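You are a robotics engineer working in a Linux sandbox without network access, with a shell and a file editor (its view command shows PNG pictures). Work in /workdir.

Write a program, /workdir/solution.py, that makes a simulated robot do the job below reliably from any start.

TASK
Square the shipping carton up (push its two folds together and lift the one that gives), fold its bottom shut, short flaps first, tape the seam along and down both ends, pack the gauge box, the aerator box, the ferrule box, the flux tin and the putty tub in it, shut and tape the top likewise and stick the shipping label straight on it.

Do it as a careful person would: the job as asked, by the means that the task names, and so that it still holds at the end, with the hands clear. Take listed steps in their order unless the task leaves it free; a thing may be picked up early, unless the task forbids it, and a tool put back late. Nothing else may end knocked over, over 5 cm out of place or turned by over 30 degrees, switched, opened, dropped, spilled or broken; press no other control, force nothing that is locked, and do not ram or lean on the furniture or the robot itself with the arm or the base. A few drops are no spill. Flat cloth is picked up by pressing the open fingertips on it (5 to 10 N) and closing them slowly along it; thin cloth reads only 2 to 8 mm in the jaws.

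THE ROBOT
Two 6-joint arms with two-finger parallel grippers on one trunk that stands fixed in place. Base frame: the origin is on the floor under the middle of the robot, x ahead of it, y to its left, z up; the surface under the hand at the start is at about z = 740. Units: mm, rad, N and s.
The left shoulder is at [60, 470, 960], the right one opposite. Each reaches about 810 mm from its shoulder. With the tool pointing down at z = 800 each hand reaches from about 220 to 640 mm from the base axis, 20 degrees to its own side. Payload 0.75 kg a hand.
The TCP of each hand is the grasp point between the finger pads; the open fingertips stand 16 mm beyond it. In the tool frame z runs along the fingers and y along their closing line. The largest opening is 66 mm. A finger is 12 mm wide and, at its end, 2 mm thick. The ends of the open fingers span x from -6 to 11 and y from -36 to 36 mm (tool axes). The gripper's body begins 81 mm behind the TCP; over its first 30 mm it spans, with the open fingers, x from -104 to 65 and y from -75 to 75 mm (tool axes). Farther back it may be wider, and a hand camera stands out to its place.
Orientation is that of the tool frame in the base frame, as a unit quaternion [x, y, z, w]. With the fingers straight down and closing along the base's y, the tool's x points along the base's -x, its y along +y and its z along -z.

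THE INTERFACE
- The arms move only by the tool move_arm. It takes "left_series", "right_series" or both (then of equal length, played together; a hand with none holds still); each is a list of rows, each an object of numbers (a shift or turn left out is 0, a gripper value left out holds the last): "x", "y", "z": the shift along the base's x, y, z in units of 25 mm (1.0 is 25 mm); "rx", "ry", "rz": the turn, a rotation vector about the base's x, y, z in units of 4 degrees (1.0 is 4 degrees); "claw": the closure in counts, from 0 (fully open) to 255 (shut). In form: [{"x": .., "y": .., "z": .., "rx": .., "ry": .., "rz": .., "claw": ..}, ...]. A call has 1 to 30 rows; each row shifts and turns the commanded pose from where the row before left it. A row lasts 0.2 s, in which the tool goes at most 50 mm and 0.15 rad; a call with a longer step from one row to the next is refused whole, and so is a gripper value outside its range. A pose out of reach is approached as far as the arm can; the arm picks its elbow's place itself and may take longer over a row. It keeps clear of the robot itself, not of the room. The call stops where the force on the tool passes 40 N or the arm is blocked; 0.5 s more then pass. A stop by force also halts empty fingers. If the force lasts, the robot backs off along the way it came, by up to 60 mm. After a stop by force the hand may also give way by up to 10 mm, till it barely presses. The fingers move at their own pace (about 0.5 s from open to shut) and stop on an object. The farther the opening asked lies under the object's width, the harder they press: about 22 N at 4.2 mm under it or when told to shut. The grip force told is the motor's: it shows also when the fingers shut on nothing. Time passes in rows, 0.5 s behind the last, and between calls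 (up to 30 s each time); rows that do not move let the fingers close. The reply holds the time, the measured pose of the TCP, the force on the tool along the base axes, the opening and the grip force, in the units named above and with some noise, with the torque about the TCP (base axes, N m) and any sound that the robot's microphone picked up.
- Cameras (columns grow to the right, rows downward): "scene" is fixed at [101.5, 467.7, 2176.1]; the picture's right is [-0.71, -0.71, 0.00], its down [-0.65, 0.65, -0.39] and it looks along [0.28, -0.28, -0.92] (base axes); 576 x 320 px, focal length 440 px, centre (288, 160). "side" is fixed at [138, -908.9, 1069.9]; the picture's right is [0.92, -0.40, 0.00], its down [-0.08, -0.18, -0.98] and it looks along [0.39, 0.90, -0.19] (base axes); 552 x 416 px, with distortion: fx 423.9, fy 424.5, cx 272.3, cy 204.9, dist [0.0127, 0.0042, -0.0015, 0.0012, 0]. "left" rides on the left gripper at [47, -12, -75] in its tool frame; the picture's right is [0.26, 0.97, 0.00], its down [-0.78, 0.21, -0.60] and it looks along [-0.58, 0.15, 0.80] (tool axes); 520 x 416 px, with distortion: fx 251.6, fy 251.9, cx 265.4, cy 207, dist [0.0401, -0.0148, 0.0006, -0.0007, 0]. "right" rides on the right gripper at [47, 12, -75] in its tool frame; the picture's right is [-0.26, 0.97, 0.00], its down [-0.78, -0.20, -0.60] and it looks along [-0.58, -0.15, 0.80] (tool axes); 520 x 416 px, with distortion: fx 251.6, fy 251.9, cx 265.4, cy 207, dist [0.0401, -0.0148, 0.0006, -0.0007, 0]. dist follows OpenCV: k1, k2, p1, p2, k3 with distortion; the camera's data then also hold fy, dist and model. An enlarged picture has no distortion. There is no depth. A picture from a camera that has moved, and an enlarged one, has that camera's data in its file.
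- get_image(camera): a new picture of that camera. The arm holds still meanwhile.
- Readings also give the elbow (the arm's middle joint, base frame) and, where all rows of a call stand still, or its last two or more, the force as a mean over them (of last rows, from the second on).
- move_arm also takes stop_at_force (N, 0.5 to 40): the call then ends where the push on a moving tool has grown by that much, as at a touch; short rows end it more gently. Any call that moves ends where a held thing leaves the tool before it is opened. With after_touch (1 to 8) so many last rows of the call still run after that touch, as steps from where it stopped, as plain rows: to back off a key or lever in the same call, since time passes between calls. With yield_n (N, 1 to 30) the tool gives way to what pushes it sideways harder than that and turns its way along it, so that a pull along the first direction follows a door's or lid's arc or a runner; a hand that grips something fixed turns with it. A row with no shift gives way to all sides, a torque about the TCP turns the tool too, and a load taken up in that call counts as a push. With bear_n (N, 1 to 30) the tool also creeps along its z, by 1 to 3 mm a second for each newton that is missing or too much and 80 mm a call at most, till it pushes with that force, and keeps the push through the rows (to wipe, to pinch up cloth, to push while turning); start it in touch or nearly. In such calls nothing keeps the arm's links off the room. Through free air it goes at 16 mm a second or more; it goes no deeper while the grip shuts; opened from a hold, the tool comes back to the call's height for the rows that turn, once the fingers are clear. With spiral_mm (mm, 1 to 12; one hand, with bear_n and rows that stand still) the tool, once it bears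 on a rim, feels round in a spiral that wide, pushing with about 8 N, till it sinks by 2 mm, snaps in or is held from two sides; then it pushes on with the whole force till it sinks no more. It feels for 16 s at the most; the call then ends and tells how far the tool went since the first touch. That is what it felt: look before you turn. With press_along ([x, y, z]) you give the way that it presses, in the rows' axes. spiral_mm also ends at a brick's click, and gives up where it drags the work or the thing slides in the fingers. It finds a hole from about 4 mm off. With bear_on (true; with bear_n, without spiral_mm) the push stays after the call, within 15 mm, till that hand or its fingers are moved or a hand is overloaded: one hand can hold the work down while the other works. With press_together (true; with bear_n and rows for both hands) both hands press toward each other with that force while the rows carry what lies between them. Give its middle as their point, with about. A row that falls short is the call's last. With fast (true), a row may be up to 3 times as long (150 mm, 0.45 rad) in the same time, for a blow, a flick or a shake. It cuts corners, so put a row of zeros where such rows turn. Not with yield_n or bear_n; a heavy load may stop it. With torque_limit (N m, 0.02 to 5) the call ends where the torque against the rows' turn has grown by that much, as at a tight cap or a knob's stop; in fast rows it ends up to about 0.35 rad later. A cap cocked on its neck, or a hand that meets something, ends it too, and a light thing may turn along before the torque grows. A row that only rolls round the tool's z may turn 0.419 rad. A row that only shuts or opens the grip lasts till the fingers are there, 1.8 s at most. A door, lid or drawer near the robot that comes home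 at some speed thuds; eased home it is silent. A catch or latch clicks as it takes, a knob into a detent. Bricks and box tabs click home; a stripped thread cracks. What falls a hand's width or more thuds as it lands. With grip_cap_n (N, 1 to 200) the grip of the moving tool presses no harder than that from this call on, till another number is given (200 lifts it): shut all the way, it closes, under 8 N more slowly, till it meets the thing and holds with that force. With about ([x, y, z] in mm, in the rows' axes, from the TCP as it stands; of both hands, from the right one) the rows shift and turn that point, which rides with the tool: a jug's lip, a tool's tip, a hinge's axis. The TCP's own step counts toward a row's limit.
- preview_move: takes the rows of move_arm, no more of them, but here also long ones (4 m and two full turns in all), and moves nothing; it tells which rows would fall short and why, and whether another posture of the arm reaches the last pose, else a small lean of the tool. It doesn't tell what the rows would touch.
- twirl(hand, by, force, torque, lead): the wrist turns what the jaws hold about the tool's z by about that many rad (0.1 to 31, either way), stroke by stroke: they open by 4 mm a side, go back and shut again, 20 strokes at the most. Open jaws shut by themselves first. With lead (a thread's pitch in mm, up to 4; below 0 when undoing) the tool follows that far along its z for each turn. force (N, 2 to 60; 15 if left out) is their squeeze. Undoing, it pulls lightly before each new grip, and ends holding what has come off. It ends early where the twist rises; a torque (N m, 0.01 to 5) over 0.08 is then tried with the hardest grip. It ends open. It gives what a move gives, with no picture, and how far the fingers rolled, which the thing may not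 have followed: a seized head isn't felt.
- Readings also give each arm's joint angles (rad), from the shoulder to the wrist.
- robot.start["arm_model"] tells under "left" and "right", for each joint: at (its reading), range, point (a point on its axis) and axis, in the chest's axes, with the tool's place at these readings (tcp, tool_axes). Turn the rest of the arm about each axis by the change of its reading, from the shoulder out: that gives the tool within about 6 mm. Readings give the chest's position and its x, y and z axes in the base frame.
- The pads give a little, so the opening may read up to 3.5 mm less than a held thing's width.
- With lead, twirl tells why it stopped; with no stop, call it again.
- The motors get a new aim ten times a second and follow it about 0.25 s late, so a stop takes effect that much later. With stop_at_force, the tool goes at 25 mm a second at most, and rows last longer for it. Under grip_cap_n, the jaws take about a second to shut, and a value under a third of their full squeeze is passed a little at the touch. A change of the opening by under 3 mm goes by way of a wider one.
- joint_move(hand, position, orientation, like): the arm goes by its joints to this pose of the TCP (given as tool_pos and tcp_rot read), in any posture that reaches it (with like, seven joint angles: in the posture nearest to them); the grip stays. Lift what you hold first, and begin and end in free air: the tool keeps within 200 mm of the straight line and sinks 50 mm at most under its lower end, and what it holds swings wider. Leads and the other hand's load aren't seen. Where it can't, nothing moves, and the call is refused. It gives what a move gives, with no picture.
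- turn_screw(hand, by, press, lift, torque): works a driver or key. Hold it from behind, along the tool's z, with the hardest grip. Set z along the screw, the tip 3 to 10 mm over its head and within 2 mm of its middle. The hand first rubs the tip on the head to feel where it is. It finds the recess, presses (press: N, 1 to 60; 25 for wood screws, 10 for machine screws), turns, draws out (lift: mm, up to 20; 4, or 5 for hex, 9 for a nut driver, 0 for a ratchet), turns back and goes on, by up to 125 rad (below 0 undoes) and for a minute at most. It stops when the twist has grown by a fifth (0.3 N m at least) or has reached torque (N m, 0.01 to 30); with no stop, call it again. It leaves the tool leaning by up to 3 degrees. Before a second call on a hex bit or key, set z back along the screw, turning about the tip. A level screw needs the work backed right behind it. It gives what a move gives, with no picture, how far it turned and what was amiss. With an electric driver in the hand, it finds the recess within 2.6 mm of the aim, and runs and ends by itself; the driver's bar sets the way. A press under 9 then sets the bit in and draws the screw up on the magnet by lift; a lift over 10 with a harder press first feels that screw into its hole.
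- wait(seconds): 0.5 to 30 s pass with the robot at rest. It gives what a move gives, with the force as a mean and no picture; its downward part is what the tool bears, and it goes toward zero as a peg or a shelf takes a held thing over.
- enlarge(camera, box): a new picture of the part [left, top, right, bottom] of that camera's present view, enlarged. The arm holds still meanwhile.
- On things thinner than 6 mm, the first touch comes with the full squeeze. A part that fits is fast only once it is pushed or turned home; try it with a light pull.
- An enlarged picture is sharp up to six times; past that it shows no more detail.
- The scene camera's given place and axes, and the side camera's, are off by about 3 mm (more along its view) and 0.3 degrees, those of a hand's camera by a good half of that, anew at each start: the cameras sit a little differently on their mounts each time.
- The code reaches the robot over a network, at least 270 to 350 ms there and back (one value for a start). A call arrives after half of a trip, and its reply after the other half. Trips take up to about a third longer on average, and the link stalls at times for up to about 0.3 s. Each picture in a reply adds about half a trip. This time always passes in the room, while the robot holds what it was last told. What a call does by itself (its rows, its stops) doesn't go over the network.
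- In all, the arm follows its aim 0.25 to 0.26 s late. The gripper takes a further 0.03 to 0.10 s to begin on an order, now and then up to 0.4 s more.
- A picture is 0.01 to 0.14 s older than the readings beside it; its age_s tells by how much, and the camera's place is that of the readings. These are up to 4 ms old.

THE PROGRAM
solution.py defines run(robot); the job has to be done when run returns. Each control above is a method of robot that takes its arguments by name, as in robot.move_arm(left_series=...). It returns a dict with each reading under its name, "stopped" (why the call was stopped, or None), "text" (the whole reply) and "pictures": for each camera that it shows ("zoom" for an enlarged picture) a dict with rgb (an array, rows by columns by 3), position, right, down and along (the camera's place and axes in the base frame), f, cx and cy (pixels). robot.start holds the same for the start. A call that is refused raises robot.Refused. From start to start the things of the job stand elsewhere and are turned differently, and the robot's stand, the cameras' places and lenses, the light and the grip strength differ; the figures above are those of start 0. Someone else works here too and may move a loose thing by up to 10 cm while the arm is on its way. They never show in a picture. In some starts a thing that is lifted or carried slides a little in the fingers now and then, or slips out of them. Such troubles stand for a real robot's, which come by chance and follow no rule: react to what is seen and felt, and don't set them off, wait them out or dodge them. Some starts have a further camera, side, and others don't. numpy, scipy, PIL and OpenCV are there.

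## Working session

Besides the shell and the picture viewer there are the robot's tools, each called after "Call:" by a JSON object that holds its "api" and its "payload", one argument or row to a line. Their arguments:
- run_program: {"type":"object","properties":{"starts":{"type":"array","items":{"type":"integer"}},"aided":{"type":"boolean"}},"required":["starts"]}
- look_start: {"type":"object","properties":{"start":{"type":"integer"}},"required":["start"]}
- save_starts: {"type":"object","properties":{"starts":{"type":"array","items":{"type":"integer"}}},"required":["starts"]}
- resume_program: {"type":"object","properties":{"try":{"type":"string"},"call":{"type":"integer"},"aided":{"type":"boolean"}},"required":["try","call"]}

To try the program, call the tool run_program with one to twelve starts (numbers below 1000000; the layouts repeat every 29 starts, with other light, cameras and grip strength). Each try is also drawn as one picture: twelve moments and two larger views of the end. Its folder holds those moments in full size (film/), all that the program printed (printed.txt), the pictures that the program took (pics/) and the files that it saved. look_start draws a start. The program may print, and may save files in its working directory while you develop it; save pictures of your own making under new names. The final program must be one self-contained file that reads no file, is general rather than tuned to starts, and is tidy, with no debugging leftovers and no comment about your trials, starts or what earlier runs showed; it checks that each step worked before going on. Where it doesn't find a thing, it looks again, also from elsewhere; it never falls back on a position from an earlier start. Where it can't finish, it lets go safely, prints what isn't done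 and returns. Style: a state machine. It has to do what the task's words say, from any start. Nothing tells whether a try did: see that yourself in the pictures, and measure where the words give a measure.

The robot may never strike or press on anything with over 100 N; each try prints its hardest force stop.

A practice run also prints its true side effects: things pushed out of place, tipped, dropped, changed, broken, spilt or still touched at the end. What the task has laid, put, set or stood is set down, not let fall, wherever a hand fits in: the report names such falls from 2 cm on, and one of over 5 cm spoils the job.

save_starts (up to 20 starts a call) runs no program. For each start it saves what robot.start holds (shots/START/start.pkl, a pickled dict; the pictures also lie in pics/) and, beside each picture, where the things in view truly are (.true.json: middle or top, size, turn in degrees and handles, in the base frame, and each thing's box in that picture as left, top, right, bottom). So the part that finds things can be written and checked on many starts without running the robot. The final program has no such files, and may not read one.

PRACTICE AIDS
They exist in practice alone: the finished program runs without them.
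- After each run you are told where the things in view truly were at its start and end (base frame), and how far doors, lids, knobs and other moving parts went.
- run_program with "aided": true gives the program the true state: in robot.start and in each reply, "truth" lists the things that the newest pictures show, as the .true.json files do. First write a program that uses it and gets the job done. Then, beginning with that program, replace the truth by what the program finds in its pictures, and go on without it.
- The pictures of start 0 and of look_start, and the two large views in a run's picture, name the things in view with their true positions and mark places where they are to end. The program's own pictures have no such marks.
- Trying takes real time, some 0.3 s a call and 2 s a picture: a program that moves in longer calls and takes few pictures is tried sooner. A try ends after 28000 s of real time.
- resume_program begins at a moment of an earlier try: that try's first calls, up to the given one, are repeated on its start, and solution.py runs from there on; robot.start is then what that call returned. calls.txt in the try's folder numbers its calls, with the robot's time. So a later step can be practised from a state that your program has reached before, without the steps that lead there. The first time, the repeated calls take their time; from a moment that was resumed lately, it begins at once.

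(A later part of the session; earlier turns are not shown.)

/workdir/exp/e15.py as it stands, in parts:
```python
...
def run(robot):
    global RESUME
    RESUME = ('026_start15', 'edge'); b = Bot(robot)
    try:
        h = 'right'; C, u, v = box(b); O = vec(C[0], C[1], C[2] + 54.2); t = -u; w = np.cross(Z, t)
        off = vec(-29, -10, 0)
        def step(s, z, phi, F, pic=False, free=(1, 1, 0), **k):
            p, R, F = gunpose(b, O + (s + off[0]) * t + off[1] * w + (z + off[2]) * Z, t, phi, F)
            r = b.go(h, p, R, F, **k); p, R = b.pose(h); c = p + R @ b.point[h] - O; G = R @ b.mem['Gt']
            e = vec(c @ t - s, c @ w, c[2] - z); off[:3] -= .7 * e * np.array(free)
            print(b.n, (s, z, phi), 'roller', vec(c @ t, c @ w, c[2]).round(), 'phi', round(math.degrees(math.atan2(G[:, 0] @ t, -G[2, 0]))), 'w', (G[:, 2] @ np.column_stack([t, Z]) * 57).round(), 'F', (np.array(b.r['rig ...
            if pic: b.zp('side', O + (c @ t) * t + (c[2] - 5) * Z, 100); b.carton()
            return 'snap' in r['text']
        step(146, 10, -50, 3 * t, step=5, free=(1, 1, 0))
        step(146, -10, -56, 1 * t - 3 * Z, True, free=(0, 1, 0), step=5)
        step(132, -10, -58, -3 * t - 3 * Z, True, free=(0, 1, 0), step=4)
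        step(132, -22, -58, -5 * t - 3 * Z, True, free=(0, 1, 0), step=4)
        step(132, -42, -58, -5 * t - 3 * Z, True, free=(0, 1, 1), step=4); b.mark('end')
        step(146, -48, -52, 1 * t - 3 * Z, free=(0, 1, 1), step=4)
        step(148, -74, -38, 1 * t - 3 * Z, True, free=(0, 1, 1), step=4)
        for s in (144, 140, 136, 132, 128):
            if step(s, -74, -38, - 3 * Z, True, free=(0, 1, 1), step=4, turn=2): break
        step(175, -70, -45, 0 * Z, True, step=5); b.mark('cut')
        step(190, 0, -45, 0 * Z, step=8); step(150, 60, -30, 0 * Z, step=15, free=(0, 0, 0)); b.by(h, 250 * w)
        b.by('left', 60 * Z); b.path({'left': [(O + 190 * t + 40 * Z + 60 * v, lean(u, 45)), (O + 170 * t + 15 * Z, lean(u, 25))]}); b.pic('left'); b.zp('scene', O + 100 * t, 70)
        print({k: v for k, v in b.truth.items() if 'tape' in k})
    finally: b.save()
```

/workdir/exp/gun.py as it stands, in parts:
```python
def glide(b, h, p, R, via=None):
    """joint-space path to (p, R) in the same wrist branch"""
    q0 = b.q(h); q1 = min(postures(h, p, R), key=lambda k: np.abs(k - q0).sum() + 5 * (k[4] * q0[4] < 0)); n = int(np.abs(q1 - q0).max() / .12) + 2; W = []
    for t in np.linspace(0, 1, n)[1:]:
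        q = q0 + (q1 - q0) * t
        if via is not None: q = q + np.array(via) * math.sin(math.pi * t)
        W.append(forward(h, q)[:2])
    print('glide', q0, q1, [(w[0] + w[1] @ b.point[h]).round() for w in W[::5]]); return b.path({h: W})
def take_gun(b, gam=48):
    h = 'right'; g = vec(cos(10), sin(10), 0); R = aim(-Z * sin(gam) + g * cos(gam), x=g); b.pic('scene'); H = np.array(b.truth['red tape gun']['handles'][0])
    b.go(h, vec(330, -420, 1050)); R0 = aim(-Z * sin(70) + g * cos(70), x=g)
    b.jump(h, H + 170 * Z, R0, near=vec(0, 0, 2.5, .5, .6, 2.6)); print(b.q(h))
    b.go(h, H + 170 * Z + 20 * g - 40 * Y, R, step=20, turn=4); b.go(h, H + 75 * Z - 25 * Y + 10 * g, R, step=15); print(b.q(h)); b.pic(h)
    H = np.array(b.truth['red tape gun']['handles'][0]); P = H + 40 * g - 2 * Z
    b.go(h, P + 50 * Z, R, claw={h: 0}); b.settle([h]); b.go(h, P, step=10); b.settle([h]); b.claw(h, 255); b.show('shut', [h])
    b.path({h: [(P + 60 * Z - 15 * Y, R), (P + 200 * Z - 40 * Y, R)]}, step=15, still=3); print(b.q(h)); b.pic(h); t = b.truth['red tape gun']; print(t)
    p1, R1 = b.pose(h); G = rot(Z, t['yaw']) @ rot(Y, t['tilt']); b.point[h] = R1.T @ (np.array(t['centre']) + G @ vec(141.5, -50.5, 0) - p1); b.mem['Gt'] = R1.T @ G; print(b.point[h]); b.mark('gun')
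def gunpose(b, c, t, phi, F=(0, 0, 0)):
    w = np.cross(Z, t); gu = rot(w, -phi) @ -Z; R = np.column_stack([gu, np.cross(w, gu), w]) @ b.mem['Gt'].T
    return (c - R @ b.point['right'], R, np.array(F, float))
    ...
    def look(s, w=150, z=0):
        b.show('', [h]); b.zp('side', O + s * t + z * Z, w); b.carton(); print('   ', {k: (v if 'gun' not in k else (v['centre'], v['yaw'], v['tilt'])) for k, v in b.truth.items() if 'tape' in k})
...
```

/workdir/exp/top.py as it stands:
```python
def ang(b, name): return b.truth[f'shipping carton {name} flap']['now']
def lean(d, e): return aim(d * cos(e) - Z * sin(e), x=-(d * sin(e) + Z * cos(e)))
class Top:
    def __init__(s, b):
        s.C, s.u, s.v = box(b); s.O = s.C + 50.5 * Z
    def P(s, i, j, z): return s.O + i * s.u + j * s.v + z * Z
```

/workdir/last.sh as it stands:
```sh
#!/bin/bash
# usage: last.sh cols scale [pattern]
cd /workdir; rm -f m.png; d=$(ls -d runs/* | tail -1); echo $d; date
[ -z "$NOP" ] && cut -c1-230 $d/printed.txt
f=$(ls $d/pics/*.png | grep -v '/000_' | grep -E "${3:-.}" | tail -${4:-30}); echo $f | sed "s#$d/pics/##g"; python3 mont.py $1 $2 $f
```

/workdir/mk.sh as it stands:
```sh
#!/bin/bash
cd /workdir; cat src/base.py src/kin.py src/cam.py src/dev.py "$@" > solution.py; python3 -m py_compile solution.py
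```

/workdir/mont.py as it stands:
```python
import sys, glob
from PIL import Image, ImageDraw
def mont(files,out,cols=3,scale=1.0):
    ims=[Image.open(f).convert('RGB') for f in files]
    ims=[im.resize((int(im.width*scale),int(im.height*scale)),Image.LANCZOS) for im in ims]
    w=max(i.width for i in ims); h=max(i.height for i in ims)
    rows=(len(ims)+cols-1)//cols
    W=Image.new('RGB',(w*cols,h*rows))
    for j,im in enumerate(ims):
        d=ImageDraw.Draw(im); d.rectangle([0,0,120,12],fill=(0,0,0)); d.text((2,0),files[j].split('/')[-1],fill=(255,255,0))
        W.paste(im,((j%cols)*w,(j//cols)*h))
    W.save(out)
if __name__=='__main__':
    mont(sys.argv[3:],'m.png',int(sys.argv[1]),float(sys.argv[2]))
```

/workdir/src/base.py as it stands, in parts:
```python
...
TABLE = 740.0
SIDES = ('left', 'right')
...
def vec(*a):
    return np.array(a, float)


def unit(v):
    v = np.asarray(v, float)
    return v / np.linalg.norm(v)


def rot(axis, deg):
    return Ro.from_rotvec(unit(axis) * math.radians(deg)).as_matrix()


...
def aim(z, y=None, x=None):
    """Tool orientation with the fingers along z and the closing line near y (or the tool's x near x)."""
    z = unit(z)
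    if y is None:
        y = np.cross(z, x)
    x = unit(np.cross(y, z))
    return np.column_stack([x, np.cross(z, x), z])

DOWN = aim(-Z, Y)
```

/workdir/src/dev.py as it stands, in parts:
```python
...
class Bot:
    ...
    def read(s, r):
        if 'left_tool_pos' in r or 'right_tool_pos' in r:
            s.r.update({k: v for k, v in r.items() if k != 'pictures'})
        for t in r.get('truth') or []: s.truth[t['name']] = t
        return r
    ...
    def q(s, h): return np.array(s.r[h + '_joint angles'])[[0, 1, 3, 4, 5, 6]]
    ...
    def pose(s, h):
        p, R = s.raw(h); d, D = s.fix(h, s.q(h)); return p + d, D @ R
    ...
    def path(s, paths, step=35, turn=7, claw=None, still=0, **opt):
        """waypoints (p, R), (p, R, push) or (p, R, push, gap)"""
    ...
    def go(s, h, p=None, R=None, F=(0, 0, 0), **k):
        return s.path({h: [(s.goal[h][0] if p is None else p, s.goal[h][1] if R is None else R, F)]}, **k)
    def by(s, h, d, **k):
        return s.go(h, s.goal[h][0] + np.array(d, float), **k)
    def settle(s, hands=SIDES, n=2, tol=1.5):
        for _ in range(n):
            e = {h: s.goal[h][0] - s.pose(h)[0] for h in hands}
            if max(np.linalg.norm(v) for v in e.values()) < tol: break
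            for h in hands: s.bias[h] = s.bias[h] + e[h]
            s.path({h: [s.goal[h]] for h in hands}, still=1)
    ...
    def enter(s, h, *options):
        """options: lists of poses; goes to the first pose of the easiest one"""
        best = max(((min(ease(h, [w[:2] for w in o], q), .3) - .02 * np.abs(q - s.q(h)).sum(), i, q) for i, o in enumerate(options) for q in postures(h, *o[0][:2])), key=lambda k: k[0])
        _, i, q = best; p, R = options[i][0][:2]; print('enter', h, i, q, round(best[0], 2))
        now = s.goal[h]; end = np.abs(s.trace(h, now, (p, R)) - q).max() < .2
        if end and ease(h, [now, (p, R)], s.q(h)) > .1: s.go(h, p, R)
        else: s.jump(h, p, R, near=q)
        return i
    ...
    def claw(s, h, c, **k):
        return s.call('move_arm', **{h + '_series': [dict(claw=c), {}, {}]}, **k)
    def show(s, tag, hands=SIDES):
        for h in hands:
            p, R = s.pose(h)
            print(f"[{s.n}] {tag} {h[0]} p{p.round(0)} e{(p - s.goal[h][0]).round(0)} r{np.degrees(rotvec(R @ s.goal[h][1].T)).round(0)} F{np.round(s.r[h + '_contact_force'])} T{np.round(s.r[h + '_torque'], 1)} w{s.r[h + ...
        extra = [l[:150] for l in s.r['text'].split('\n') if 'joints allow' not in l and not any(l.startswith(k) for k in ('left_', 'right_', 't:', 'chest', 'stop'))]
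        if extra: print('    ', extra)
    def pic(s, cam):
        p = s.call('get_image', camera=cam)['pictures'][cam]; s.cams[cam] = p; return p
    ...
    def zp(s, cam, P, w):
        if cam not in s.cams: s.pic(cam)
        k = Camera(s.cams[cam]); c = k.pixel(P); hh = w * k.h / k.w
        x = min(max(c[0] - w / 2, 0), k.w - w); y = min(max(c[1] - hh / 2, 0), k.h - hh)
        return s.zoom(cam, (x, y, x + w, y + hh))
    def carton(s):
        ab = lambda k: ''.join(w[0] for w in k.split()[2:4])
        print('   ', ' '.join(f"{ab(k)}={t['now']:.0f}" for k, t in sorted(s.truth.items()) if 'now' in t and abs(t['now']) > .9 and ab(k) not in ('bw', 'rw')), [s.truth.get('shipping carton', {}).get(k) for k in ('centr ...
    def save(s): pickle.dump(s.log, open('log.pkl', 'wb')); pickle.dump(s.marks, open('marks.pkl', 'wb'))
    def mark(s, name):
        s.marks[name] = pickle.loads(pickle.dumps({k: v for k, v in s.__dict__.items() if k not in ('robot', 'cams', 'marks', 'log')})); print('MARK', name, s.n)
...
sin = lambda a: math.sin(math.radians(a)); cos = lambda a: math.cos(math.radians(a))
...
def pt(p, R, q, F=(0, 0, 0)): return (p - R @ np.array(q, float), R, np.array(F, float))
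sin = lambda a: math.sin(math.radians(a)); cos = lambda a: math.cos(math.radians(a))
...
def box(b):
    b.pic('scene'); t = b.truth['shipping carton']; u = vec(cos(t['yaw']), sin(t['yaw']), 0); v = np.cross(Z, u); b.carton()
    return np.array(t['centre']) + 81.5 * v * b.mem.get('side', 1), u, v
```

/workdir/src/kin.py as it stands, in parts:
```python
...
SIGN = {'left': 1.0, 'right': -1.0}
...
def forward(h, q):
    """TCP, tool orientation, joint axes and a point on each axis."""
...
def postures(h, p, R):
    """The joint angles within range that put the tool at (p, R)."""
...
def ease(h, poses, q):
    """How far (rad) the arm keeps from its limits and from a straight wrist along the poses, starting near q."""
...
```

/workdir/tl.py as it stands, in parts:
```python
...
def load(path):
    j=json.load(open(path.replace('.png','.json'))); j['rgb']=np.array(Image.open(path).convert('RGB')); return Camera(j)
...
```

```bash
cd /workdir && cat > exp/e17.py <<'EOF'
def heard(r): return [l[7:] for l in r['text'].split('\n') if l.startswith('heard')]
def cut(b):
    h = 'right'; C, u, v = box(b); O = vec(C[0], C[1], C[2] + 54.2); t = -u; w = np.cross(Z, t); off = vec(-29, -10, 0)
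    def step(s, z, phi, F, pic=False, free=(1, 1, 0), **k):
        p, R, F = gunpose(b, O + (s + off[0]) * t + off[1] * w + (z + off[2]) * Z, t, phi, F)
        r = b.go(h, p, R, F, **k); p, R = b.pose(h); c = p + R @ b.point[h] - O; G = R @ b.mem['Gt']
        e = vec(c @ t - s, c @ w, c[2] - z); off[:3] -= .7 * e * np.array(free)
        print(b.n, (s, z, phi), 'roller', vec(c @ t, c @ w, c[2]).round(), 'phi', round(math.degrees(math.atan2(G[:, 0] @ t, -G[2, 0]))), heard(r))
        if pic: b.zp('side', O + (c @ t) * t + (c[2] - 5) * Z, 100)
        return 'snap' in r['text']
    step(146, 10, -50, 3 * t, step=5, free=(1, 1, 0))
    step(146, -10, -56, 1 * t - 3 * Z, free=(0, 1, 0), step=5)
    step(132, -10, -58, -3 * t - 3 * Z, free=(0, 1, 0), step=4)
    step(132, -27, -58, -4 * t - 3 * Z, True, free=(0, 1, 0), step=4)
    step(146, -32, -52, 1 * t - 3 * Z, free=(0, 1, 1), step=4)
    step(148, -64, -40, 1 * t - 3 * Z, True, free=(0, 1, 1), step=4)
    for s in (142, 136, 130):
        if step(s, -64, -40, - 3 * Z, True, free=(0, 1, 0), step=4, turn=2): break
    step(175, -60, -45, 0 * Z, True, step=5); step(190, 0, -45, 0 * Z, step=8); step(150, 70, -30, 0 * Z, step=15, free=(0, 0, 0)); b.by(h, 200 * w + 20 * Z)
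def give_gun(b, gam=48):
    h = 'right'; g = vec(cos(10), sin(10), 0); R = aim(-Z * sin(gam) + g * cos(gam), x=g); P = vec(355, -474, 769) if False else b.mem['H'] + 40 * g - 2 * Z
    b.point[h] = vec(0, 0, 16); glide(b, h, P + 200 * Z - 40 * Y, R, via=(0, -.1, -.1, 0, 0, 0)); b.path({h: [(P + 80 * Z - 15 * Y, R), (P + 50 * Z, R)]}, step=15); b.settle([h]); b.go(h, P + 2 * Z, step=6, still=1)
    b.claw(h, 0); b.path({h: [(P + 75 * Z - 25 * Y, R), (P + 200 * Z - 40 * Y, R)]}); b.pic('scene'); print(b.truth['red tape gun'])
def flip(b, C1, y1, N=9):
    C, u, v = box(b); y0 = b.truth['shipping carton']['yaw']; C0 = C - 15 * Z; C1 = vec(*C1, 740 + 54.2 + 15)
    def at(h, k, fl, sg, F=N, out=0, dz=0):
        a = y0 + (y1 - y0) * k; u = vec(cos(a), sin(a), 0); v = np.cross(Z, u); Q = rot(v, sg * 180 * k); e = 35 * cos(180 * k); n = SIGN[h] * v
        R = aim(-n * cos(e) - Q @ Z * sin(e), y=fl * Q @ u); p = C0 + (C1 - C0) * k + Z * (dz + 80 * max(0, sin(180 * k)) ** .5) + (85 + out) * n
        return pt(p, R, (2.5 + 8.5 * np.clip(-R[:, 0] @ n * 4, -1, 1), 0, 16), -F * n)
    K = np.linspace(0, 1, 13); score = lambda h, fl, sg: max([ease(h, [at(h, k, fl, sg)[:2] for k in K], q) for q in postures(h, *at(h, 0, fl, sg)[:2])] + [-1])
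    S = {(h, fl, sg): score(h, fl, sg) for h in SIDES for fl in (1, -1) for sg in (1, -1)}; print({k: round(float(x), 2) for k, x in S.items()})
    sg = max((1, -1), key=lambda sg: min(max(S[h, 1, sg], S[h, -1, sg]) for h in SIDES)); fl = {h: max((1, -1), key=lambda f: S[h, f, sg]) for h in SIDES}
    A = lambda h, k, **kw: at(h, k, fl[h], sg, **kw); look = lambda: (b.zp('side', C + 20 * Z, 300), b.carton(), b.show('flip'))
    for h in SIDES: b.enter(h, [A(h, 0, F=0, out=60, dz=120), A(h, 0, F=0, out=40)] + [A(h, k) for k in K])
    b.path({h: [A(h, 0, F=0, out=40, dz=20) + (66,), A(h, 0, F=0, out=12)] for h in SIDES}); b.settle()
    b.path({h: [A(h, 0, F=0), A(h, 0)] for h in SIDES}, step=5, still=1); look()
    b.path({h: [A(h, 0, dz=30)] + [A(h, k) for k in K[1:7]] for h in SIDES}, step=15, turn=5); look()
    b.path({h: [A(h, k) for k in K[7:-1]] + [A(h, 1, dz=25)] for h in SIDES}, step=15, turn=5); look()
    b.path({h: [A(h, 1, dz=-4)] for h in SIDES}, step=5, still=1); b.path({h: [A(h, 1, F=0, out=10), A(h, 1, F=0, out=50, dz=30), A(h, 1, F=0, out=60, dz=170)] for h in SIDES}, step=15); look(); b.mark('flipped')
def run(robot):
    global RESUME
    RESUME = ('026_start15', 'edge'); b = Bot(robot)
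    try:
        import json; T = [t for c in ('scene', 'right') for t in json.load(open(f'/workdir/shots/15/pics/000_{c}.true.json'))['things'] if 'gun' in t['name']]
        b.mem['H'] = np.array(T[0]['handles'][0]) if T else vec(405, -524, 769); print(T)
        cut(b); b.mark('cut'); give_gun(b)
        g = b.goal['left']; b.go('left', g[0] + vec(-45, 25, 0), F=-14 * Z, step=8, still=1); b.by('left', 40 * Z, step=10); b.by('left', vec(-60, 150, 60)); b.mark('taped')
        flip(b, (400, 20), -28)
    finally: b.save()
EOF
./mk.sh exp/top.py exp/gun.py exp/e17.py; grep -h "red tape gun" runs/022_start15/printed.txt | head -2; grep -l "tape gun" shots/15/pics/*.true.json; python3 - <<'EOF'
import pickle
m=pickle.load(open('/workdir/runs/021_start15/marks.pkl','rb'))
print(m['hold']['truth'].get('red tape gun'))
EOF
grep -a "shut" runs/022_start15/printed.txt
```

```text
{'name': 'red tape gun', 'centre': [447.0, -520.0, 947.0], 'size': [307.0, 125.0, 58.0], 'yaw': 10.0, 'tilt': 16, 'foot_top_z': [876.0, 1018.0], 'handles': [[362.0, -553.0, 973.0]]}
{'name': 'red tape gun', 'centre': [447.0, -484.0, 769.0], 'size': [307.0, 125.0, 58.0], 'yaw': 9.0, 'tilt': 0, 'foot_top_z': [740.0, 798.0], 'handles': [[358.0, -516.0, 769.0]]}
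[185] shut r p[ 394. -510.  765.] e[-4. -1. -2.] r[0. 1. 0.] F[2. 0. 0.] T[-0.2 -0.1 -0.1] w21.5
```

```bash
cd /workdir && sed -i 's/vec(405, -524, 769)/vec(358, -516, 769)/' exp/e17.py && ./mk.sh exp/top.py exp/gun.py exp/e17.py
```

```text
(no output)
```

Call:
{"api": "resume_program", "payload": {
  "try": "026_start15",
  "call": 216,
  "aided": true
}}

```text
start 15: the program crashed; ended at 539 s after 34 calls; force stops 0; side effects: none; picture: runs/031_start15/film.png
truly, at the start (base frame, mm): shipping carton middle [488.0, -7.0, 742.0], turned -87.0 degrees; gauge box middle [335.0, 358.0, 758.0], turned 168.0 degrees; shipping carton inside top [443.0, -10.0, 828.0], turned -87.0 degrees; aerator box middle [601.0, 275.0, 755.0], turned -17.0 degrees; ferrule box middle [498.0, 234.0, 754.0], turned 122.0 degrees; flux tin middle [503.0, 367.0, 752.0], turned -37.0 degrees; putty tub middle [379.0, 246.0, 759.0], turned 8.0 degrees; shipping label middle [698.0, -391.0, 815.0], turned -83.0 degrees; shipping carton front bottom flap middle [394.0, -12.0, 742.0], turned to 0.0 degrees (shut 90.0, open 0.0); shipping carton left bottom flap middle [396.0, 23.0, 749.0], turned to 0.0 degrees (shut 90.0, open 0.0); shipping carton back bottom flap middle [402.0, -182.0, 752.0], turned to 0.0 degrees (shut 90.0, open 0.0); shipping carton left wall middle [486.0, 28.0, 749.0], turned to 2.0 degrees (shut 90.0, open 0.0); shipping carton right bottom flap middle [408.0, -217.0, 745.0], turned to -0.0 degrees (shut 90.0, open 0.0); shipping carton back wall middle [496.0, -177.0, 752.0], turned to 178.0 degrees (shut 90.0, open 0.0); shipping carton right wall middle [498.0, -212.0, 745.0], turned to 2.0 degrees (shut 90.0, open 0.0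); shipping carton left top flap middle [576.0, 32.0, 749.0], turned to 0.0 degrees (shut 90.0, open 0.0)
truly, at the end (base frame, mm): shipping carton middle [413.0, -197.0, 876.0], turned -27.0 degrees; gauge box middle [335.0, 358.0, 758.0], turned 168.0 degrees; shipping carton inside top [453.0, -119.0, 921.0], turned -27.0 degrees; aerator box middle [601.0, 275.0, 755.0], turned -17.0 degrees; ferrule box middle [498.0, 180.0, 754.0], turned 124.0 degrees; flux tin middle [503.0, 367.0, 752.0], turned -37.0 degrees; putty tub middle [379.0, 246.0, 759.0], turned 8.0 degrees; shipping label middle [698.0, -391.0, 815.0], turned -83.0 degrees; red tape gun middle [456.0, -480.0, 769.0], turned 9.0 degrees; shipping carton left bottom flap middle [383.0, -84.0, 923.0], turned to 90.0 degrees (shut 90.0, open 0.0); shipping carton left wall middle [344.0, -64.0, 876.0], turned to 89.8 degrees (shut 90.0, open 0.0); shipping carton back bottom flap middle [473.0, -80.0, 927.0], turned to 90.3 degrees (shut 90.0, open 0.0); shipping carton back wall middle [492.0, -42.0, 876.0], turned to 90.2 degrees (shut 90.0, open 0.0); shipping carton front bottom flap middle [433.0, -158.0, 927.0], turned to 89.9 degrees (shut 90.0, open 0.0); shipping carton left top flap middle [344.0, -64.0, 787.0], turned to -0.2 degrees (shut 90.0, open 0.0); shipping carton back top flap middle [492.0, -42.0, 783.0], turned to 0.7 degrees (shut 90.0, open 0.0)
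truly, parts that move: shipping carton front bottom flap turns from 90 (shut) to 0 (open) degrees: 0 at the start, 0 to 90.2 on the way, 89.9 at the end; shipping carton left bottom flap turns from 90 (shut) to 0 (open) degrees: 0 at the start, 0 to 90 on the way, 90 at the end; shipping carton back bottom flap turns from 90 (shut) to 0 (open) degrees: 0 at the start, 0 to 90.3 on the way, 90.3 at the end; shipping carton left wall turns from 90 (shut) to 0 (open) degrees: 2 at the start, 2 to 89.8 on the way, 89.8 at the end; shipping carton right bottom flap turns from 90 (shut) to 0 (open) degrees: -0 at the start, -0 to 90 on the way, 90 at the end; shipping carton back wall turns from 90 (shut) to 0 (open) degrees: 178 at the start, 90.2 to 178 on the way, 90.2 at the end; shipping carton right wall turns from 90 (shut) to 0 (open) degrees: 2 at the start, 2 to 89.8 on the way, 89.8 at the end; shipping carton left top flap turns from 90 (shut) to 0 (open) degrees: 0 at the start, -0.2 to 0 on the way, -0.2 at the end
[]
    bb=90 fb=90 lb=90 lw=90 rb=90 [[412.0, -196.0, 876.0], -27.0, 90]
218 (146, 10, -50) roller [145.  -3.  14.] phi -48 []
219 (146, -10, -56) roller [143.   4. -12.] phi -53 []
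220 (132, -10, -58) roller [130.  -2. -10.] phi -56 ['rip']
221 (132, -27, -58) roller [127.   0. -26.] phi -56 ['rip']
224 (146, -32, -52) roller [137.   2. -35.] phi -50 []
225 (148, -64, -40) roller [143.   2. -64.] phi -38 []
227 (142, -64, -40) roller [139.   1. -62.] phi -38 []
229 (136, -64, -40) roller [138.  -2. -61.] phi -38 []
231 (130, -64, -40) roller [137.  -3. -60.] phi -38 []
233 (175, -60, -45) roller [154.   0. -45.] phi -45 []
235 (190, 0, -45) roller [185.  -2.  15.] phi -45 []
236 (150, 70, -30) roller [151.  -4.  87.] phi -30 ['snap']
MARK cut 237
glide [ 1.6  -0.35  1.5  -0.65  1.68  0.12] [-0.46 -0.3   2.39  0.81  0.58  1.92] [array([ 200., -194., 1209.]), array([ 289., -229., 1160.]), array([ 381., -310., 1097.]), array([ 426., -470., 1001.])]
{'name': 'red tape gun', 'centre': [456.0, -480.0, 769.0], 'size': [307.0, 125.0, 58.0], 'yaw': 9.0, 'tilt': 0, 'foot_top_z': [740.0, 798.0], 'handles': [[367.0, -512.0, 769.0]]}
MARK taped 249
    bb=90 fb=90 lb=90 lw=90 rb=90 [[413.0, -197.0, 876.0], -27.0, 90]
{('left', 1, 1): -1.0, ('left', 1, -1): -1.0, ('left', -1, 1): -1.0, ('left', -1, -1): -1.0, ('right', 1, 1): 0.35, ('right', 1, -1): 0.06, ('right', -1, 1): -1.0, ('right', -1, -1): 0.1}
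Traceback (most recent call last):
  File "solution.py", line 422, in run
    flip(b, (400, 20), -28)
    ~~~~^^^^^^^^^^^^^^^^^^^
  File "solution.py", line 408, in flip
    for h in SIDES: b.enter(h, [A(h, 0, F=0, out=60, dz=120), A(h, 0, F=0, out=40)] + [A(h, k) for k in K])
                    ~~~~~~~^^^^^^^^^^^^^^^^^^^^^^^^^^^^^^^^^^^^^^^^^^^^^^^^^^^^^^^^^^^^^^^^^^^^^^^^^^^^^^^^
  File "solution.py", line 280, in enter
    best = max(((min(ease(h, [w[:2] for w in o], q), .3) - .02 * np.abs(q - s.q(h)).sum(), i, q) for i, o in enumerate(options) for q in postures(h, *o[0][:2])), key=lambda k: k[0])
ValueError: max() iterable argument is empty
```

```bash
cd /workdir && NOP=1 ./last.sh 4 0.7 'zoom|left' 12; head -14 runs/031*/printed.txt | cut -c1-200
```

```text
runs/031_start15
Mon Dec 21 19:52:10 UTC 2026
262_zoom.png 269_zoom.png 272_zoom.png 274_zoom.png 276_zoom.png 278_zoom.png 281_zoom.png
[]
    bb=90 fb=90 lb=90 lw=90 rb=90 [[412.0, -196.0, 876.0], -27.0, 90]
218 (146, 10, -50) roller [145.  -3.  14.] phi -48 []
219 (146, -10, -56) roller [143.   4. -12.] phi -53 []
220 (132, -10, -58) roller [130.  -2. -10.] phi -56 ['rip']
221 (132, -27, -58) roller [127.   0. -26.] phi -56 ['rip']
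224 (146, -32, -52) roller [137.   2. -35.] phi -50 []
225 (148, -64, -40) roller [143.   2. -64.] phi -38 []
227 (142, -64, -40) roller [139.   1. -62.] phi -38 []
229 (136, -64, -40) roller [138.  -2. -61.] phi -38 []
231 (130, -64, -40) roller [137.  -3. -60.] phi -38 []
233 (175, -60, -45) roller [154.   0. -45.] phi -45 []
235 (190, 0, -45) roller [185.  -2.  15.] phi -45 []
236 (150, 70, -30) roller [151.  -4.  87.] phi -30 ['snap']
```

View /workdir/m.png

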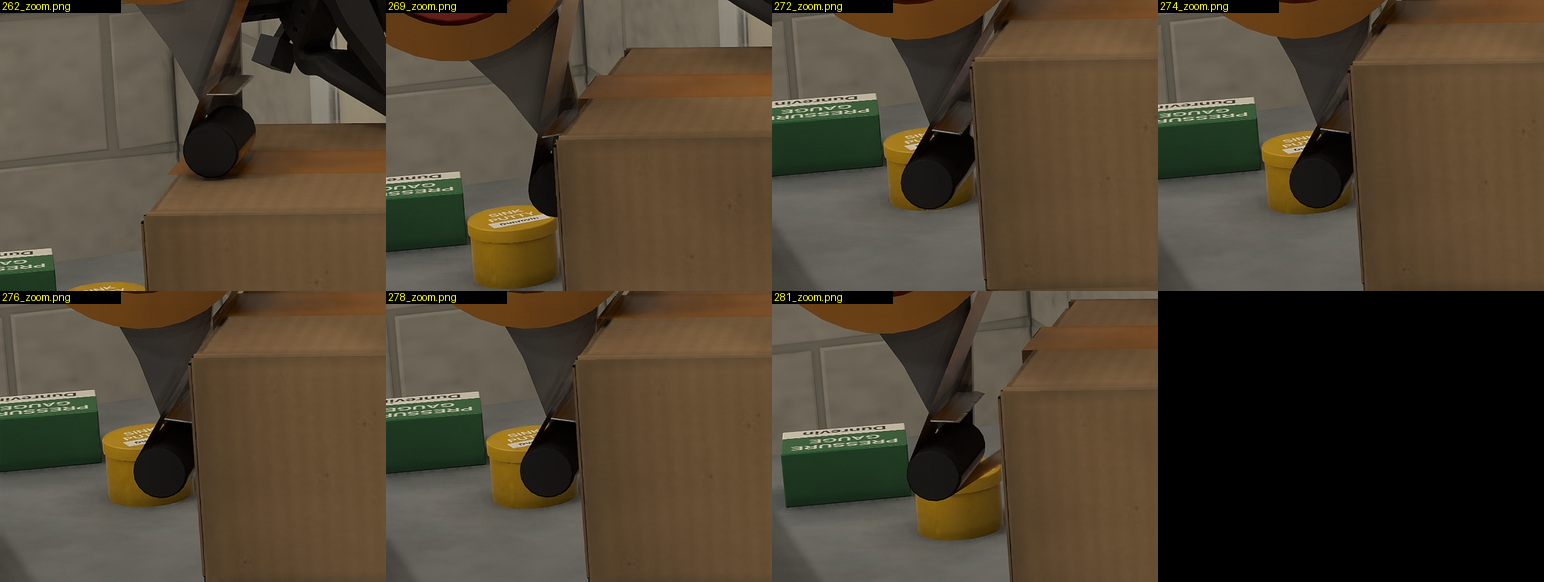

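```bash
cd /workdir
python3 - <<'EOF'
s=open('exp/e17.py').read()
s=s[:s.index('def run(')]
open('exp/flip.py','w').write(s)
open('exp/e18.py','w').write('''def run(robot):
    global RESUME
    RESUME = ('031_start15', 'taped'); b = Bot(robot)
    try:
        C, u, v = box(b); h = 'right'; W = lambda i, z: pt(C + i * u + z * Z, lean(v, 45), (0, 0, 10)) + (0,)
        b.enter(h, [W(150, 150), W(150, 10), W(60, 10)]); b.path({h: [W(150, 10), W(125, 10)]}); b.path({h: [W(55, 10)]}, step=10); b.path({h: [W(80, 10), W(80, 150)]}); b.by(h, -200 * v)
        flip(b, (400, 20), -28)
    finally: b.save()
''')
EOF
./mk.sh exp/top.py exp/gun.py exp/flip.py exp/e18.py
```

```text
(no output)
```

Call:
{"api": "resume_program", "payload": {
  "try": "031_start15",
  "call": 249,
  "aided": true
}}

```text
start 15: the program ran to its end; ended at 587 s after 22 calls; force stops 0; side effects: none; picture: runs/032_start15/film.png
truly, at the start (base frame, mm): shipping carton middle [488.0, -7.0, 742.0], turned -87.0 degrees; gauge box middle [335.0, 358.0, 758.0], turned 168.0 degrees; shipping carton inside top [443.0, -10.0, 828.0], turned -87.0 degrees; aerator box middle [601.0, 275.0, 755.0], turned -17.0 degrees; ferrule box middle [498.0, 234.0, 754.0], turned 122.0 degrees; flux tin middle [503.0, 367.0, 752.0], turned -37.0 degrees; putty tub middle [379.0, 246.0, 759.0], turned 8.0 degrees; shipping label middle [698.0, -391.0, 815.0], turned -83.0 degrees; shipping carton front bottom flap middle [394.0, -12.0, 742.0], turned to 0.0 degrees (shut 90.0, open 0.0); shipping carton left bottom flap middle [396.0, 23.0, 749.0], turned to 0.0 degrees (shut 90.0, open 0.0); shipping carton back bottom flap middle [402.0, -182.0, 752.0], turned to 0.0 degrees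 (shut 90.0, open 0.0); shipping carton left wall middle [486.0, 28.0, 749.0], turned to 2.0 degrees (shut 90.0, open 0.0); shipping carton right bottom flap middle [408.0, -217.0, 745.0], turned to -0.0 degrees (shut 90.0, open 0.0); shipping carton back wall middle [496.0, -177.0, 752.0], turned to 178.0 degrees (shut 90.0, open 0.0); shipping carton right wall middle [498.0, -212.0, 745.0], turned to 2.0 degrees (shut 90.0, open 0.0); shipping carton left top flap middle [576.0, 32.0, 749.0], turned to 0.0 degrees (shut 90.0, open 0.0)
truly, at the end (base frame, mm): shipping carton middle [360.0, -59.0, 793.0], turned 152.0 degrees; gauge box middle [335.0, 358.0, 758.0], turned 168.0 degrees; shipping carton inside top [401.0, 18.0, 748.0], turned 152.0 degrees; aerator box middle [601.0, 275.0, 755.0], turned -17.0 degrees; ferrule box middle [498.0, 180.0, 754.0], turned 124.0 degrees; flux tin middle [503.0, 367.0, 752.0], turned -37.0 degrees; putty tub middle [379.0, 246.0, 759.0], turned 8.0 degrees; shipping label middle [698.0, -391.0, 815.0], turned -83.0 degrees; shipping carton front top flap middle [361.0, -59.0, 886.0], turned to -0.1 degrees (shut 90.0, open 0.0); shipping carton back top flap middle [442.0, 94.0, 886.0], turned to 0.6 degrees (shut 90.0, open 0.0); shipping carton back wall middle [442.0, 95.0, 792.0], turned to 90.2 degrees (shut 90.0, open 0.0); shipping carton right top flap middle [293.0, 75.0, 882.0], turned to -0.3 degrees (shut 90.0, open 0.0); shipping carton left top flap middle [509.0, -39.0, 882.0], turned to -0.2 degrees (shut 90.0, open 0.0); shipping carton back bottom flap middle [422.0, 57.0, 742.0], turned to 90.1 degrees (shut 90.0, open 0.0); shipping carton front bottom flap middle [381.0, -21.0, 742.0], turned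 to 89.9 degrees (shut 90.0, open 0.0); shipping carton right wall middle [294.0, 75.0, 793.0], turned to 89.8 degrees (shut 90.0, open 0.0)
truly, parts that move: shipping carton front bottom flap turns from 90 (shut) to 0 (open) degrees: 0 at the start, 0 to 90.2 on the way, 89.9 at the end; shipping carton left bottom flap turns from 90 (shut) to 0 (open) degrees: 0 at the start, 0 to 90 on the way, 89.8 at the end; shipping carton back bottom flap turns from 90 (shut) to 0 (open) degrees: 0 at the start, 0 to 90.3 on the way, 90.1 at the end; shipping carton left wall turns from 90 (shut) to 0 (open) degrees: 2 at the start, 2 to 89.8 on the way, 89.8 at the end; shipping carton right bottom flap turns from 90 (shut) to 0 (open) degrees: -0 at the start, -0 to 90 on the way, 89.8 at the end; shipping carton back wall turns from 90 (shut) to 0 (open) degrees: 178 at the start, 90.2 to 178 on the way, 90.2 at the end; shipping carton right wall turns from 90 (shut) to 0 (open) degrees: 2 at the start, 2 to 89.8 on the way, 89.8 at the end; shipping carton left top flap turns from 90 (shut) to 0 (open) degrees: 0 at the start, -0.2 to 0 on the way, -0.2 at the end
    bb=90 fb=90 lb=90 lw=90 rb=90 [[413.0, -197.0, 876.0], -27.0, 90]
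enter right 0 [ 0.31  0.43  1.24  0.66  0.96 -1.04] 0.18
    bb=90 fb=90 lb=90 lw=90 rb=90 [[338.0, -154.0, 876.0], -26.0, 90]
{('left', 1, 1): 0.15, ('left', 1, -1): 0.06, ('left', -1, 1): 0.11, ('left', -1, -1): 0.14, ('right', 1, 1): 0.29, ('right', 1, -1): -1.0, ('right', -1, 1): -1.0, ('right', -1, -1): 0.1}
enter left 0 [ 0.52  0.66  1.12  0.98  1.4  -1.71] 0.09
enter right 0 [ 0.51 -0.38  2.54 -1.8  -0.5  -1.69] 0.15
    bb=90 fb=90 lb=90 lw=90 rb=90 [[335.0, -158.0, 877.0], -27.0, 90]
[264] flip l p[423.  11. 868.] e[5. 1. 3.] r[-0.  2. -1.] F[-1. 15.  2.] T[ 0.  -0.1 -0.3] w65.7
[264] flip r p[ 328. -175.  860.] e[ 0. -1. -1.] r[-1.  1. -1.] F[ -8. -12.   0.] T[-0.2 -0.2 -0.1] w66.0
    bb=90 fb=90 lb=90 lw=90 rb=90 [[370.0, -118.0, 916.0], -154.0, 91]
[266] flip l p[443.  61. 913.] e[ 8.  2. -2.] r[1. 2. 2.] F[14.  5. -7.] T[-0.3  0.1 -0.2] w65.5
[266] flip r p[ 340. -122.  913.] e[ 1. -3. -2.] r[-1.  1. -1.] F[-2. -9.  3.] T[ 0.2 -0.2  0.1] w66.0
    bb=90 fb=90 lb=90 lw=90 rb=90 [[357.0, -58.0, 799.0], 151.0, 87]
[268] flip l p[451. 110. 841.] e[ 2. -2.  7.] r[ 2.  0. -0.] F[-4. 13.  2.] T[-0.2 -0.2 -0.1] w65.8
[268] flip r p[348. -73. 832.] e[-5. -3. -7.] r[-1.  1. -1.] F[-11. -14.   3.] T[-0.2  0.2  0. ] w66.1
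    bb=90 fb=90 lb=90 lw=90 rb=90 [[360.0, -59.0, 793.0], 152.0, 90]
[271] flip l p[483. 164. 980.] e[ 5. -1.  1.] r[ 2.  1. -1.] F[ 0. -1. -5.] T[-0.1 -0.1  0.1] w65.6
[271] flip r p[ 323. -123.  981.] e[-1. -0. -3.] r[-1.  1. -0.] F[ 1.  2. -1.] T[-0.  -0.1 -0.1] w66.1
MARK flipped 271
```

```bash
cd /workdir && NOP=1 ./last.sh 4 0.7 'zoom|left' 4; head -8 runs/032*/printed.txt | cut -c1-200
```

```text
runs/032_start15
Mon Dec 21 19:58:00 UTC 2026
313_zoom.png 315_zoom.png 317_zoom.png 321_zoom.png
    bb=90 fb=90 lb=90 lw=90 rb=90 [[413.0, -197.0, 876.0], -27.0, 90]
enter right 0 [ 0.31  0.43  1.24  0.66  0.96 -1.04] 0.18
    bb=90 fb=90 lb=90 lw=90 rb=90 [[338.0, -154.0, 876.0], -26.0, 90]
{('left', 1, 1): 0.15, ('left', 1, -1): 0.06, ('left', -1, 1): 0.11, ('left', -1, -1): 0.14, ('right', 1, 1): 0.29, ('right', 1, -1): -1.0, ('right', -1, 1): -1.0, ('right', -1, -1): 0.1}
enter left 0 [ 0.52  0.66  1.12  0.98  1.4  -1.71] 0.09
enter right 0 [ 0.51 -0.38  2.54 -1.8  -0.5  -1.69] 0.15
    bb=90 fb=90 lb=90 lw=90 rb=90 [[335.0, -158.0, 877.0], -27.0, 90]
[264] flip l p[423.  11. 868.] e[5. 1. 3.] r[-0.  2. -1.] F[-1. 15.  2.] T[ 0.  -0.1 -0.3] w65.7
```

View /workdir/m.png

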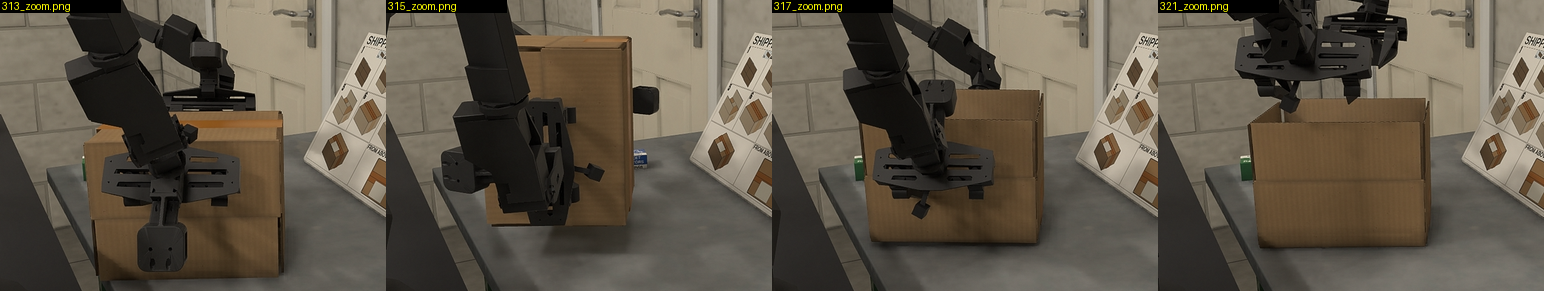

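```bash
cd /workdir
cat > exp/pack.py <<'EOF'
def box(b):
    b.pic('scene'); t = b.truth['shipping carton']; u = vec(cos(t['yaw']), sin(t['yaw']), 0); u = u * np.sign(u[0]); v = np.cross(Z, u); b.carton()
    return np.array(t['centre']) + 81.5 * v, u, v
def glide(b, h, p, R, lift=0, q1=None):
    q0 = b.qd[h]; q1 = min(postures(h, p, R), key=lambda k: np.abs(k - q0).sum() + 5 * (k[4] * q0[4] < 0)); n = int(np.abs(q1 - q0).max() / .12) + 2; W = []; p0 = b.goal[h][0]
    for t in np.linspace(0, 1, n)[1:]:
        Rk = forward(h, q0 + (q1 - q0) * t)[1]; z = unit(b.goal[h][1][:, 2] * (1 - t) + R[:, 2] * t)
        W.append((p0 * (1 - t) + p * t + lift * math.sin(math.pi * t) * Z, aim(z, Rk[:, 1])))
    return b.path({h: W}, turn=8)
def pick(b, name):
    h = 'left'; b.pic('scene'); t = b.truth[name]; L, W, H = t['size']; p = vec(*t['centre'][:2], TABLE + H + 2)
    yaws = [t['yaw'], t['yaw'] + 180] if L != W else range(0, 360, 45)
    Rs = [aim(-Z, x=vec(cos(a), sin(a), 0)) for a in yaws]; R = min(Rs, key=lambda R: min(abs(q[5]) for q in postures(h, p, R) if q[4] > 0))
    glide(b, h, p + 70 * Z, R); b.path({h: [(p + 30 * Z, R, (0, 0, 0), 66)]}); b.settle([h]); b.go(h, p, step=8, still=1); b.settle([h], 1); b.claw(h, 255); b.show(name, [h]); b.go(h, p + 60 * Z, step=15)
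    return H
def put(b, p, R, W, via=None):
    h = 'left'; b.path({h: [(p + 22 * Z, R)]}, step=15); b.settle([h]); b.go(h, p + 2 * Z, step=6, still=1); b.claw(h, round(255 * (1 - min(66, W + 8) / 66))); b.show('put', [h])
def carry(b, C1, y1, N=9, z=20):
    C, u, v = box(b); y0 = math.degrees(math.atan2(u[1], u[0])); C0 = vec(C[0], C[1], C[2] + z); C1 = vec(*C1, C0[2])
    def A(h, k, F=N, out=0, dz=0):
        a = y0 + (y1 - y0) * k; u = vec(cos(a), sin(a), 0); n = SIGN[h] * np.cross(Z, u)
        return pt(C0 + (C1 - C0) * k + Z * dz + (85 + out) * n, lean(-n, 32), (-6, 0, 16), -F * n)
    for h in SIDES: b.enter(h, [A(h, 0, F=0, out=60, dz=150), A(h, 0, F=0, out=40), A(h, 0), A(h, 1)])
    b.path({h: [A(h, 0, F=0, out=40, dz=20) + (66,), A(h, 0, F=0, out=12)] for h in SIDES}); b.settle()
    b.path({h: [A(h, 0, F=0), A(h, 0)] for h in SIDES}, step=5, still=1); b.path({h: [A(h, 0, dz=12), A(h, 1, dz=12), A(h, 1, dz=-3)] for h in SIDES}, step=12, turn=4, still=1); b.show('carried')
    b.path({h: [A(h, 1, F=0, out=10), A(h, 1, F=0, out=50, dz=30), A(h, 1, F=0, out=60, dz=190)] for h in SIDES}, step=15)
def splay(b):
    k = Top(b)
    def A(h, a, dz=0, F=0, fl=1, gap=0):
        n = SIGN[h] * k.v; z = -Z * sin(70) - n * cos(70); R = aim(z, x=-n * fl); p = k.O + (83 + 55 * sin(a)) * n + (55 * cos(a) + dz) * Z - (gap + 18 * cos(a)) * (n * cos(a) - Z * sin(a)) + 2 * Z
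        return pt(p, R, (0, 0, 16), F * (n * cos(a) - Z * sin(a))) + (0,)
    for h in SIDES: b.enter(h, [A(h, 0, 70, gap=-40), A(h, 0, 70, gap=20), A(h, 0, gap=20), A(h, 90)])
    b.path({h: [A(h, 0, 60, gap=20)] for h in SIDES}); b.settle(); b.path({h: [A(h, 0, gap=20)] + [A(h, a, F=min(5, a / 6)) for a in (0, 20, 40, 60, 80, 98)] for h in SIDES}, step=10, still=3); b.zp('side', k.O, 260); b.carton()
    b.path({h: [A(h, 70), A(h, 40), A(h, 35, 100)] for h in SIDES}, step=20); b.go('right', vec(330, -300, 1050))
def pack(b):
    h = 'left'; b.go(h, vec(380, 330, 1000))
    for name, i, j, z in (('gauge box', -36, 31, 0), ('putty tub', -36, -43, 0), ('ferrule box', 26, -33, 0), ('aerator box', 26, 38, 0), ('flux tin', -36, 28, 36)):
        H = pick(b, name); W = b.truth[name]['size'][1]; b.go(h, b.goal[h][0] * vec(1, 1, 0) + 980 * Z); C, u, v = box(b); R = aim(-Z, x=np.sign(j) * v); F = vec(C[0], C[1], 747 + H + 2 + z)
        glide(b, h, vec(C[0], C[1], 980) + .4 * i * u + .6 * j * v, R); b.settle([h], 1); b.go(h, vec(C[0], C[1], 747 + 45 + H + z) + .8 * i * u + .8 * j * v, step=15)
        put(b, F + i * u + j * v, R, W); b.zp('side', C + 60 * Z, 220); b.path({h: [(F + i * u + j * v + 30 * Z, R), (vec(C[0], C[1], 980) + .4 * i * u + .6 * j * v, R)]}, step=20); b.pic(h)
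        t = b.truth[name]; C2, u, v = box(b); d = np.array(t['centre']) - C2; print(name, round(d @ u), round(d @ v), t['centre'][2], t['yaw'], t['tilt']); b.go(h, vec(380, 330, 980))
    b.mark('packed')
EOF
cat > exp/e19.py <<'EOF'
def run(robot):
    global RESUME
    RESUME = ('032_start15', 'flipped'); b = Bot(robot)
    try:
        h = 'left'; b.go(h, vec(420, 300, 1000)); b.enter(h, [(vec(400, 330, 950), DOWN)]); print(b.q(h))
        for name, P in (('ferrule box', (430, 460)), ('putty tub', (320, 480)), ('gauge box', (410, 375))):
            H = pick(b, name); p = vec(*P, TABLE + H + 2); R = aim(-Z, x=Y if b.goal[h][1][1, 0] > 0 else -Y); glide(b, h, p + 60 * Z, R); put(b, p, R, 66); b.by(h, 70 * Z)
        b.by(h, 120 * Z); carry(b, (400, 70), -28); splay(b); b.mark('splayed'); b.enter(h, [(vec(380, 330, 1000), DOWN)]); pack(b)
    finally: b.save()
EOF
./mk.sh exp/top.py exp/pack.py exp/e19.py; cat dryr.py | head -40
```

```text
"""Kinematic dry run of a resume experiment."""
import sys, pickle, re, numpy as np, os
from scipy.spatial.transform import Rotation as Ro
src = open('/workdir/solution.py').read(); ns = {}; exec(src, ns)
run, mark = re.findall(r"RESUME = \('(\w+)', '(\w+)'\)", src)[-1]; M = pickle.load(open(f'/workdir/runs/{run}/marks.pkl', 'rb'))[mark]
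st = pickle.load(open(f"/workdir/shots/{int(run.split('start')[1]) % 29}/start.pkl", 'rb'))
os.makedirs('/tmp/dry', exist_ok=True); os.chdir('/tmp/dry')
class Rob:
    start = st; Refused = Exception
    def __init__(s):
        s.r = dict(M['r']); s.r['stopped'] = None; s.r['text'] = ''; s.r.pop('truth', None)
        for h in ('left', 'right'): s.put(h, *M['cmd'][h])
    def put(s, h, p, R, q=None):
        q = np.array(s.r[h + '_joint angles'])[[0, 1, 3, 4, 5, 6]] if q is None else q; f = ns['postures'](h, p, R)
        if f: q = min(f, key=lambda k: np.abs(k - q).sum())
        s.r[h + '_tool_pos'] = p; s.r[h + '_tcp_rot'] = Ro.from_matrix(R).as_quat(); s.r[h + '_joint angles'] = np.insert(q, 2, 0)
    def move_arm(s, **k):
        for h in ('left', 'right'):
            for w in k.get(h + '_series', []):
                s.put(h, np.array(s.r[h + '_tool_pos']) + 25 * np.array([w.get(a, 0) for a in 'xyz']), Ro.from_rotvec(np.radians([4 * w.get('r' + a, 0) for a in 'xyz'])).as_matrix() @ Ro.from_quat(s.r[h + '_tcp_rot']).as_matrix())
                if 'claw' in w: s.r[h + '_gripper_width'] = 66 * (1 - w['claw'] / 255)
        return dict(s.r)
    def joint_move(s, hand, position, orientation, like): s.put(hand, np.array(position), Ro.from_quat(orientation).as_matrix(), np.array(like)[[0, 1, 3, 4, 5, 6]]); return dict(s.r)
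    def get_image(s, camera): return dict(s.r, pictures={camera: st['pictures'].get(camera, st['pictures']['scene'])})
    def enlarge(s, camera, box): return dict(s.r, pictures={'zoom': None})
    def wait(s, seconds): return dict(s.r)
ns['Bot'].show = lambda *a: None; ns['Bot'].carton = lambda *a: None
ns['DRY'] = True; ns['run'](Rob())
```

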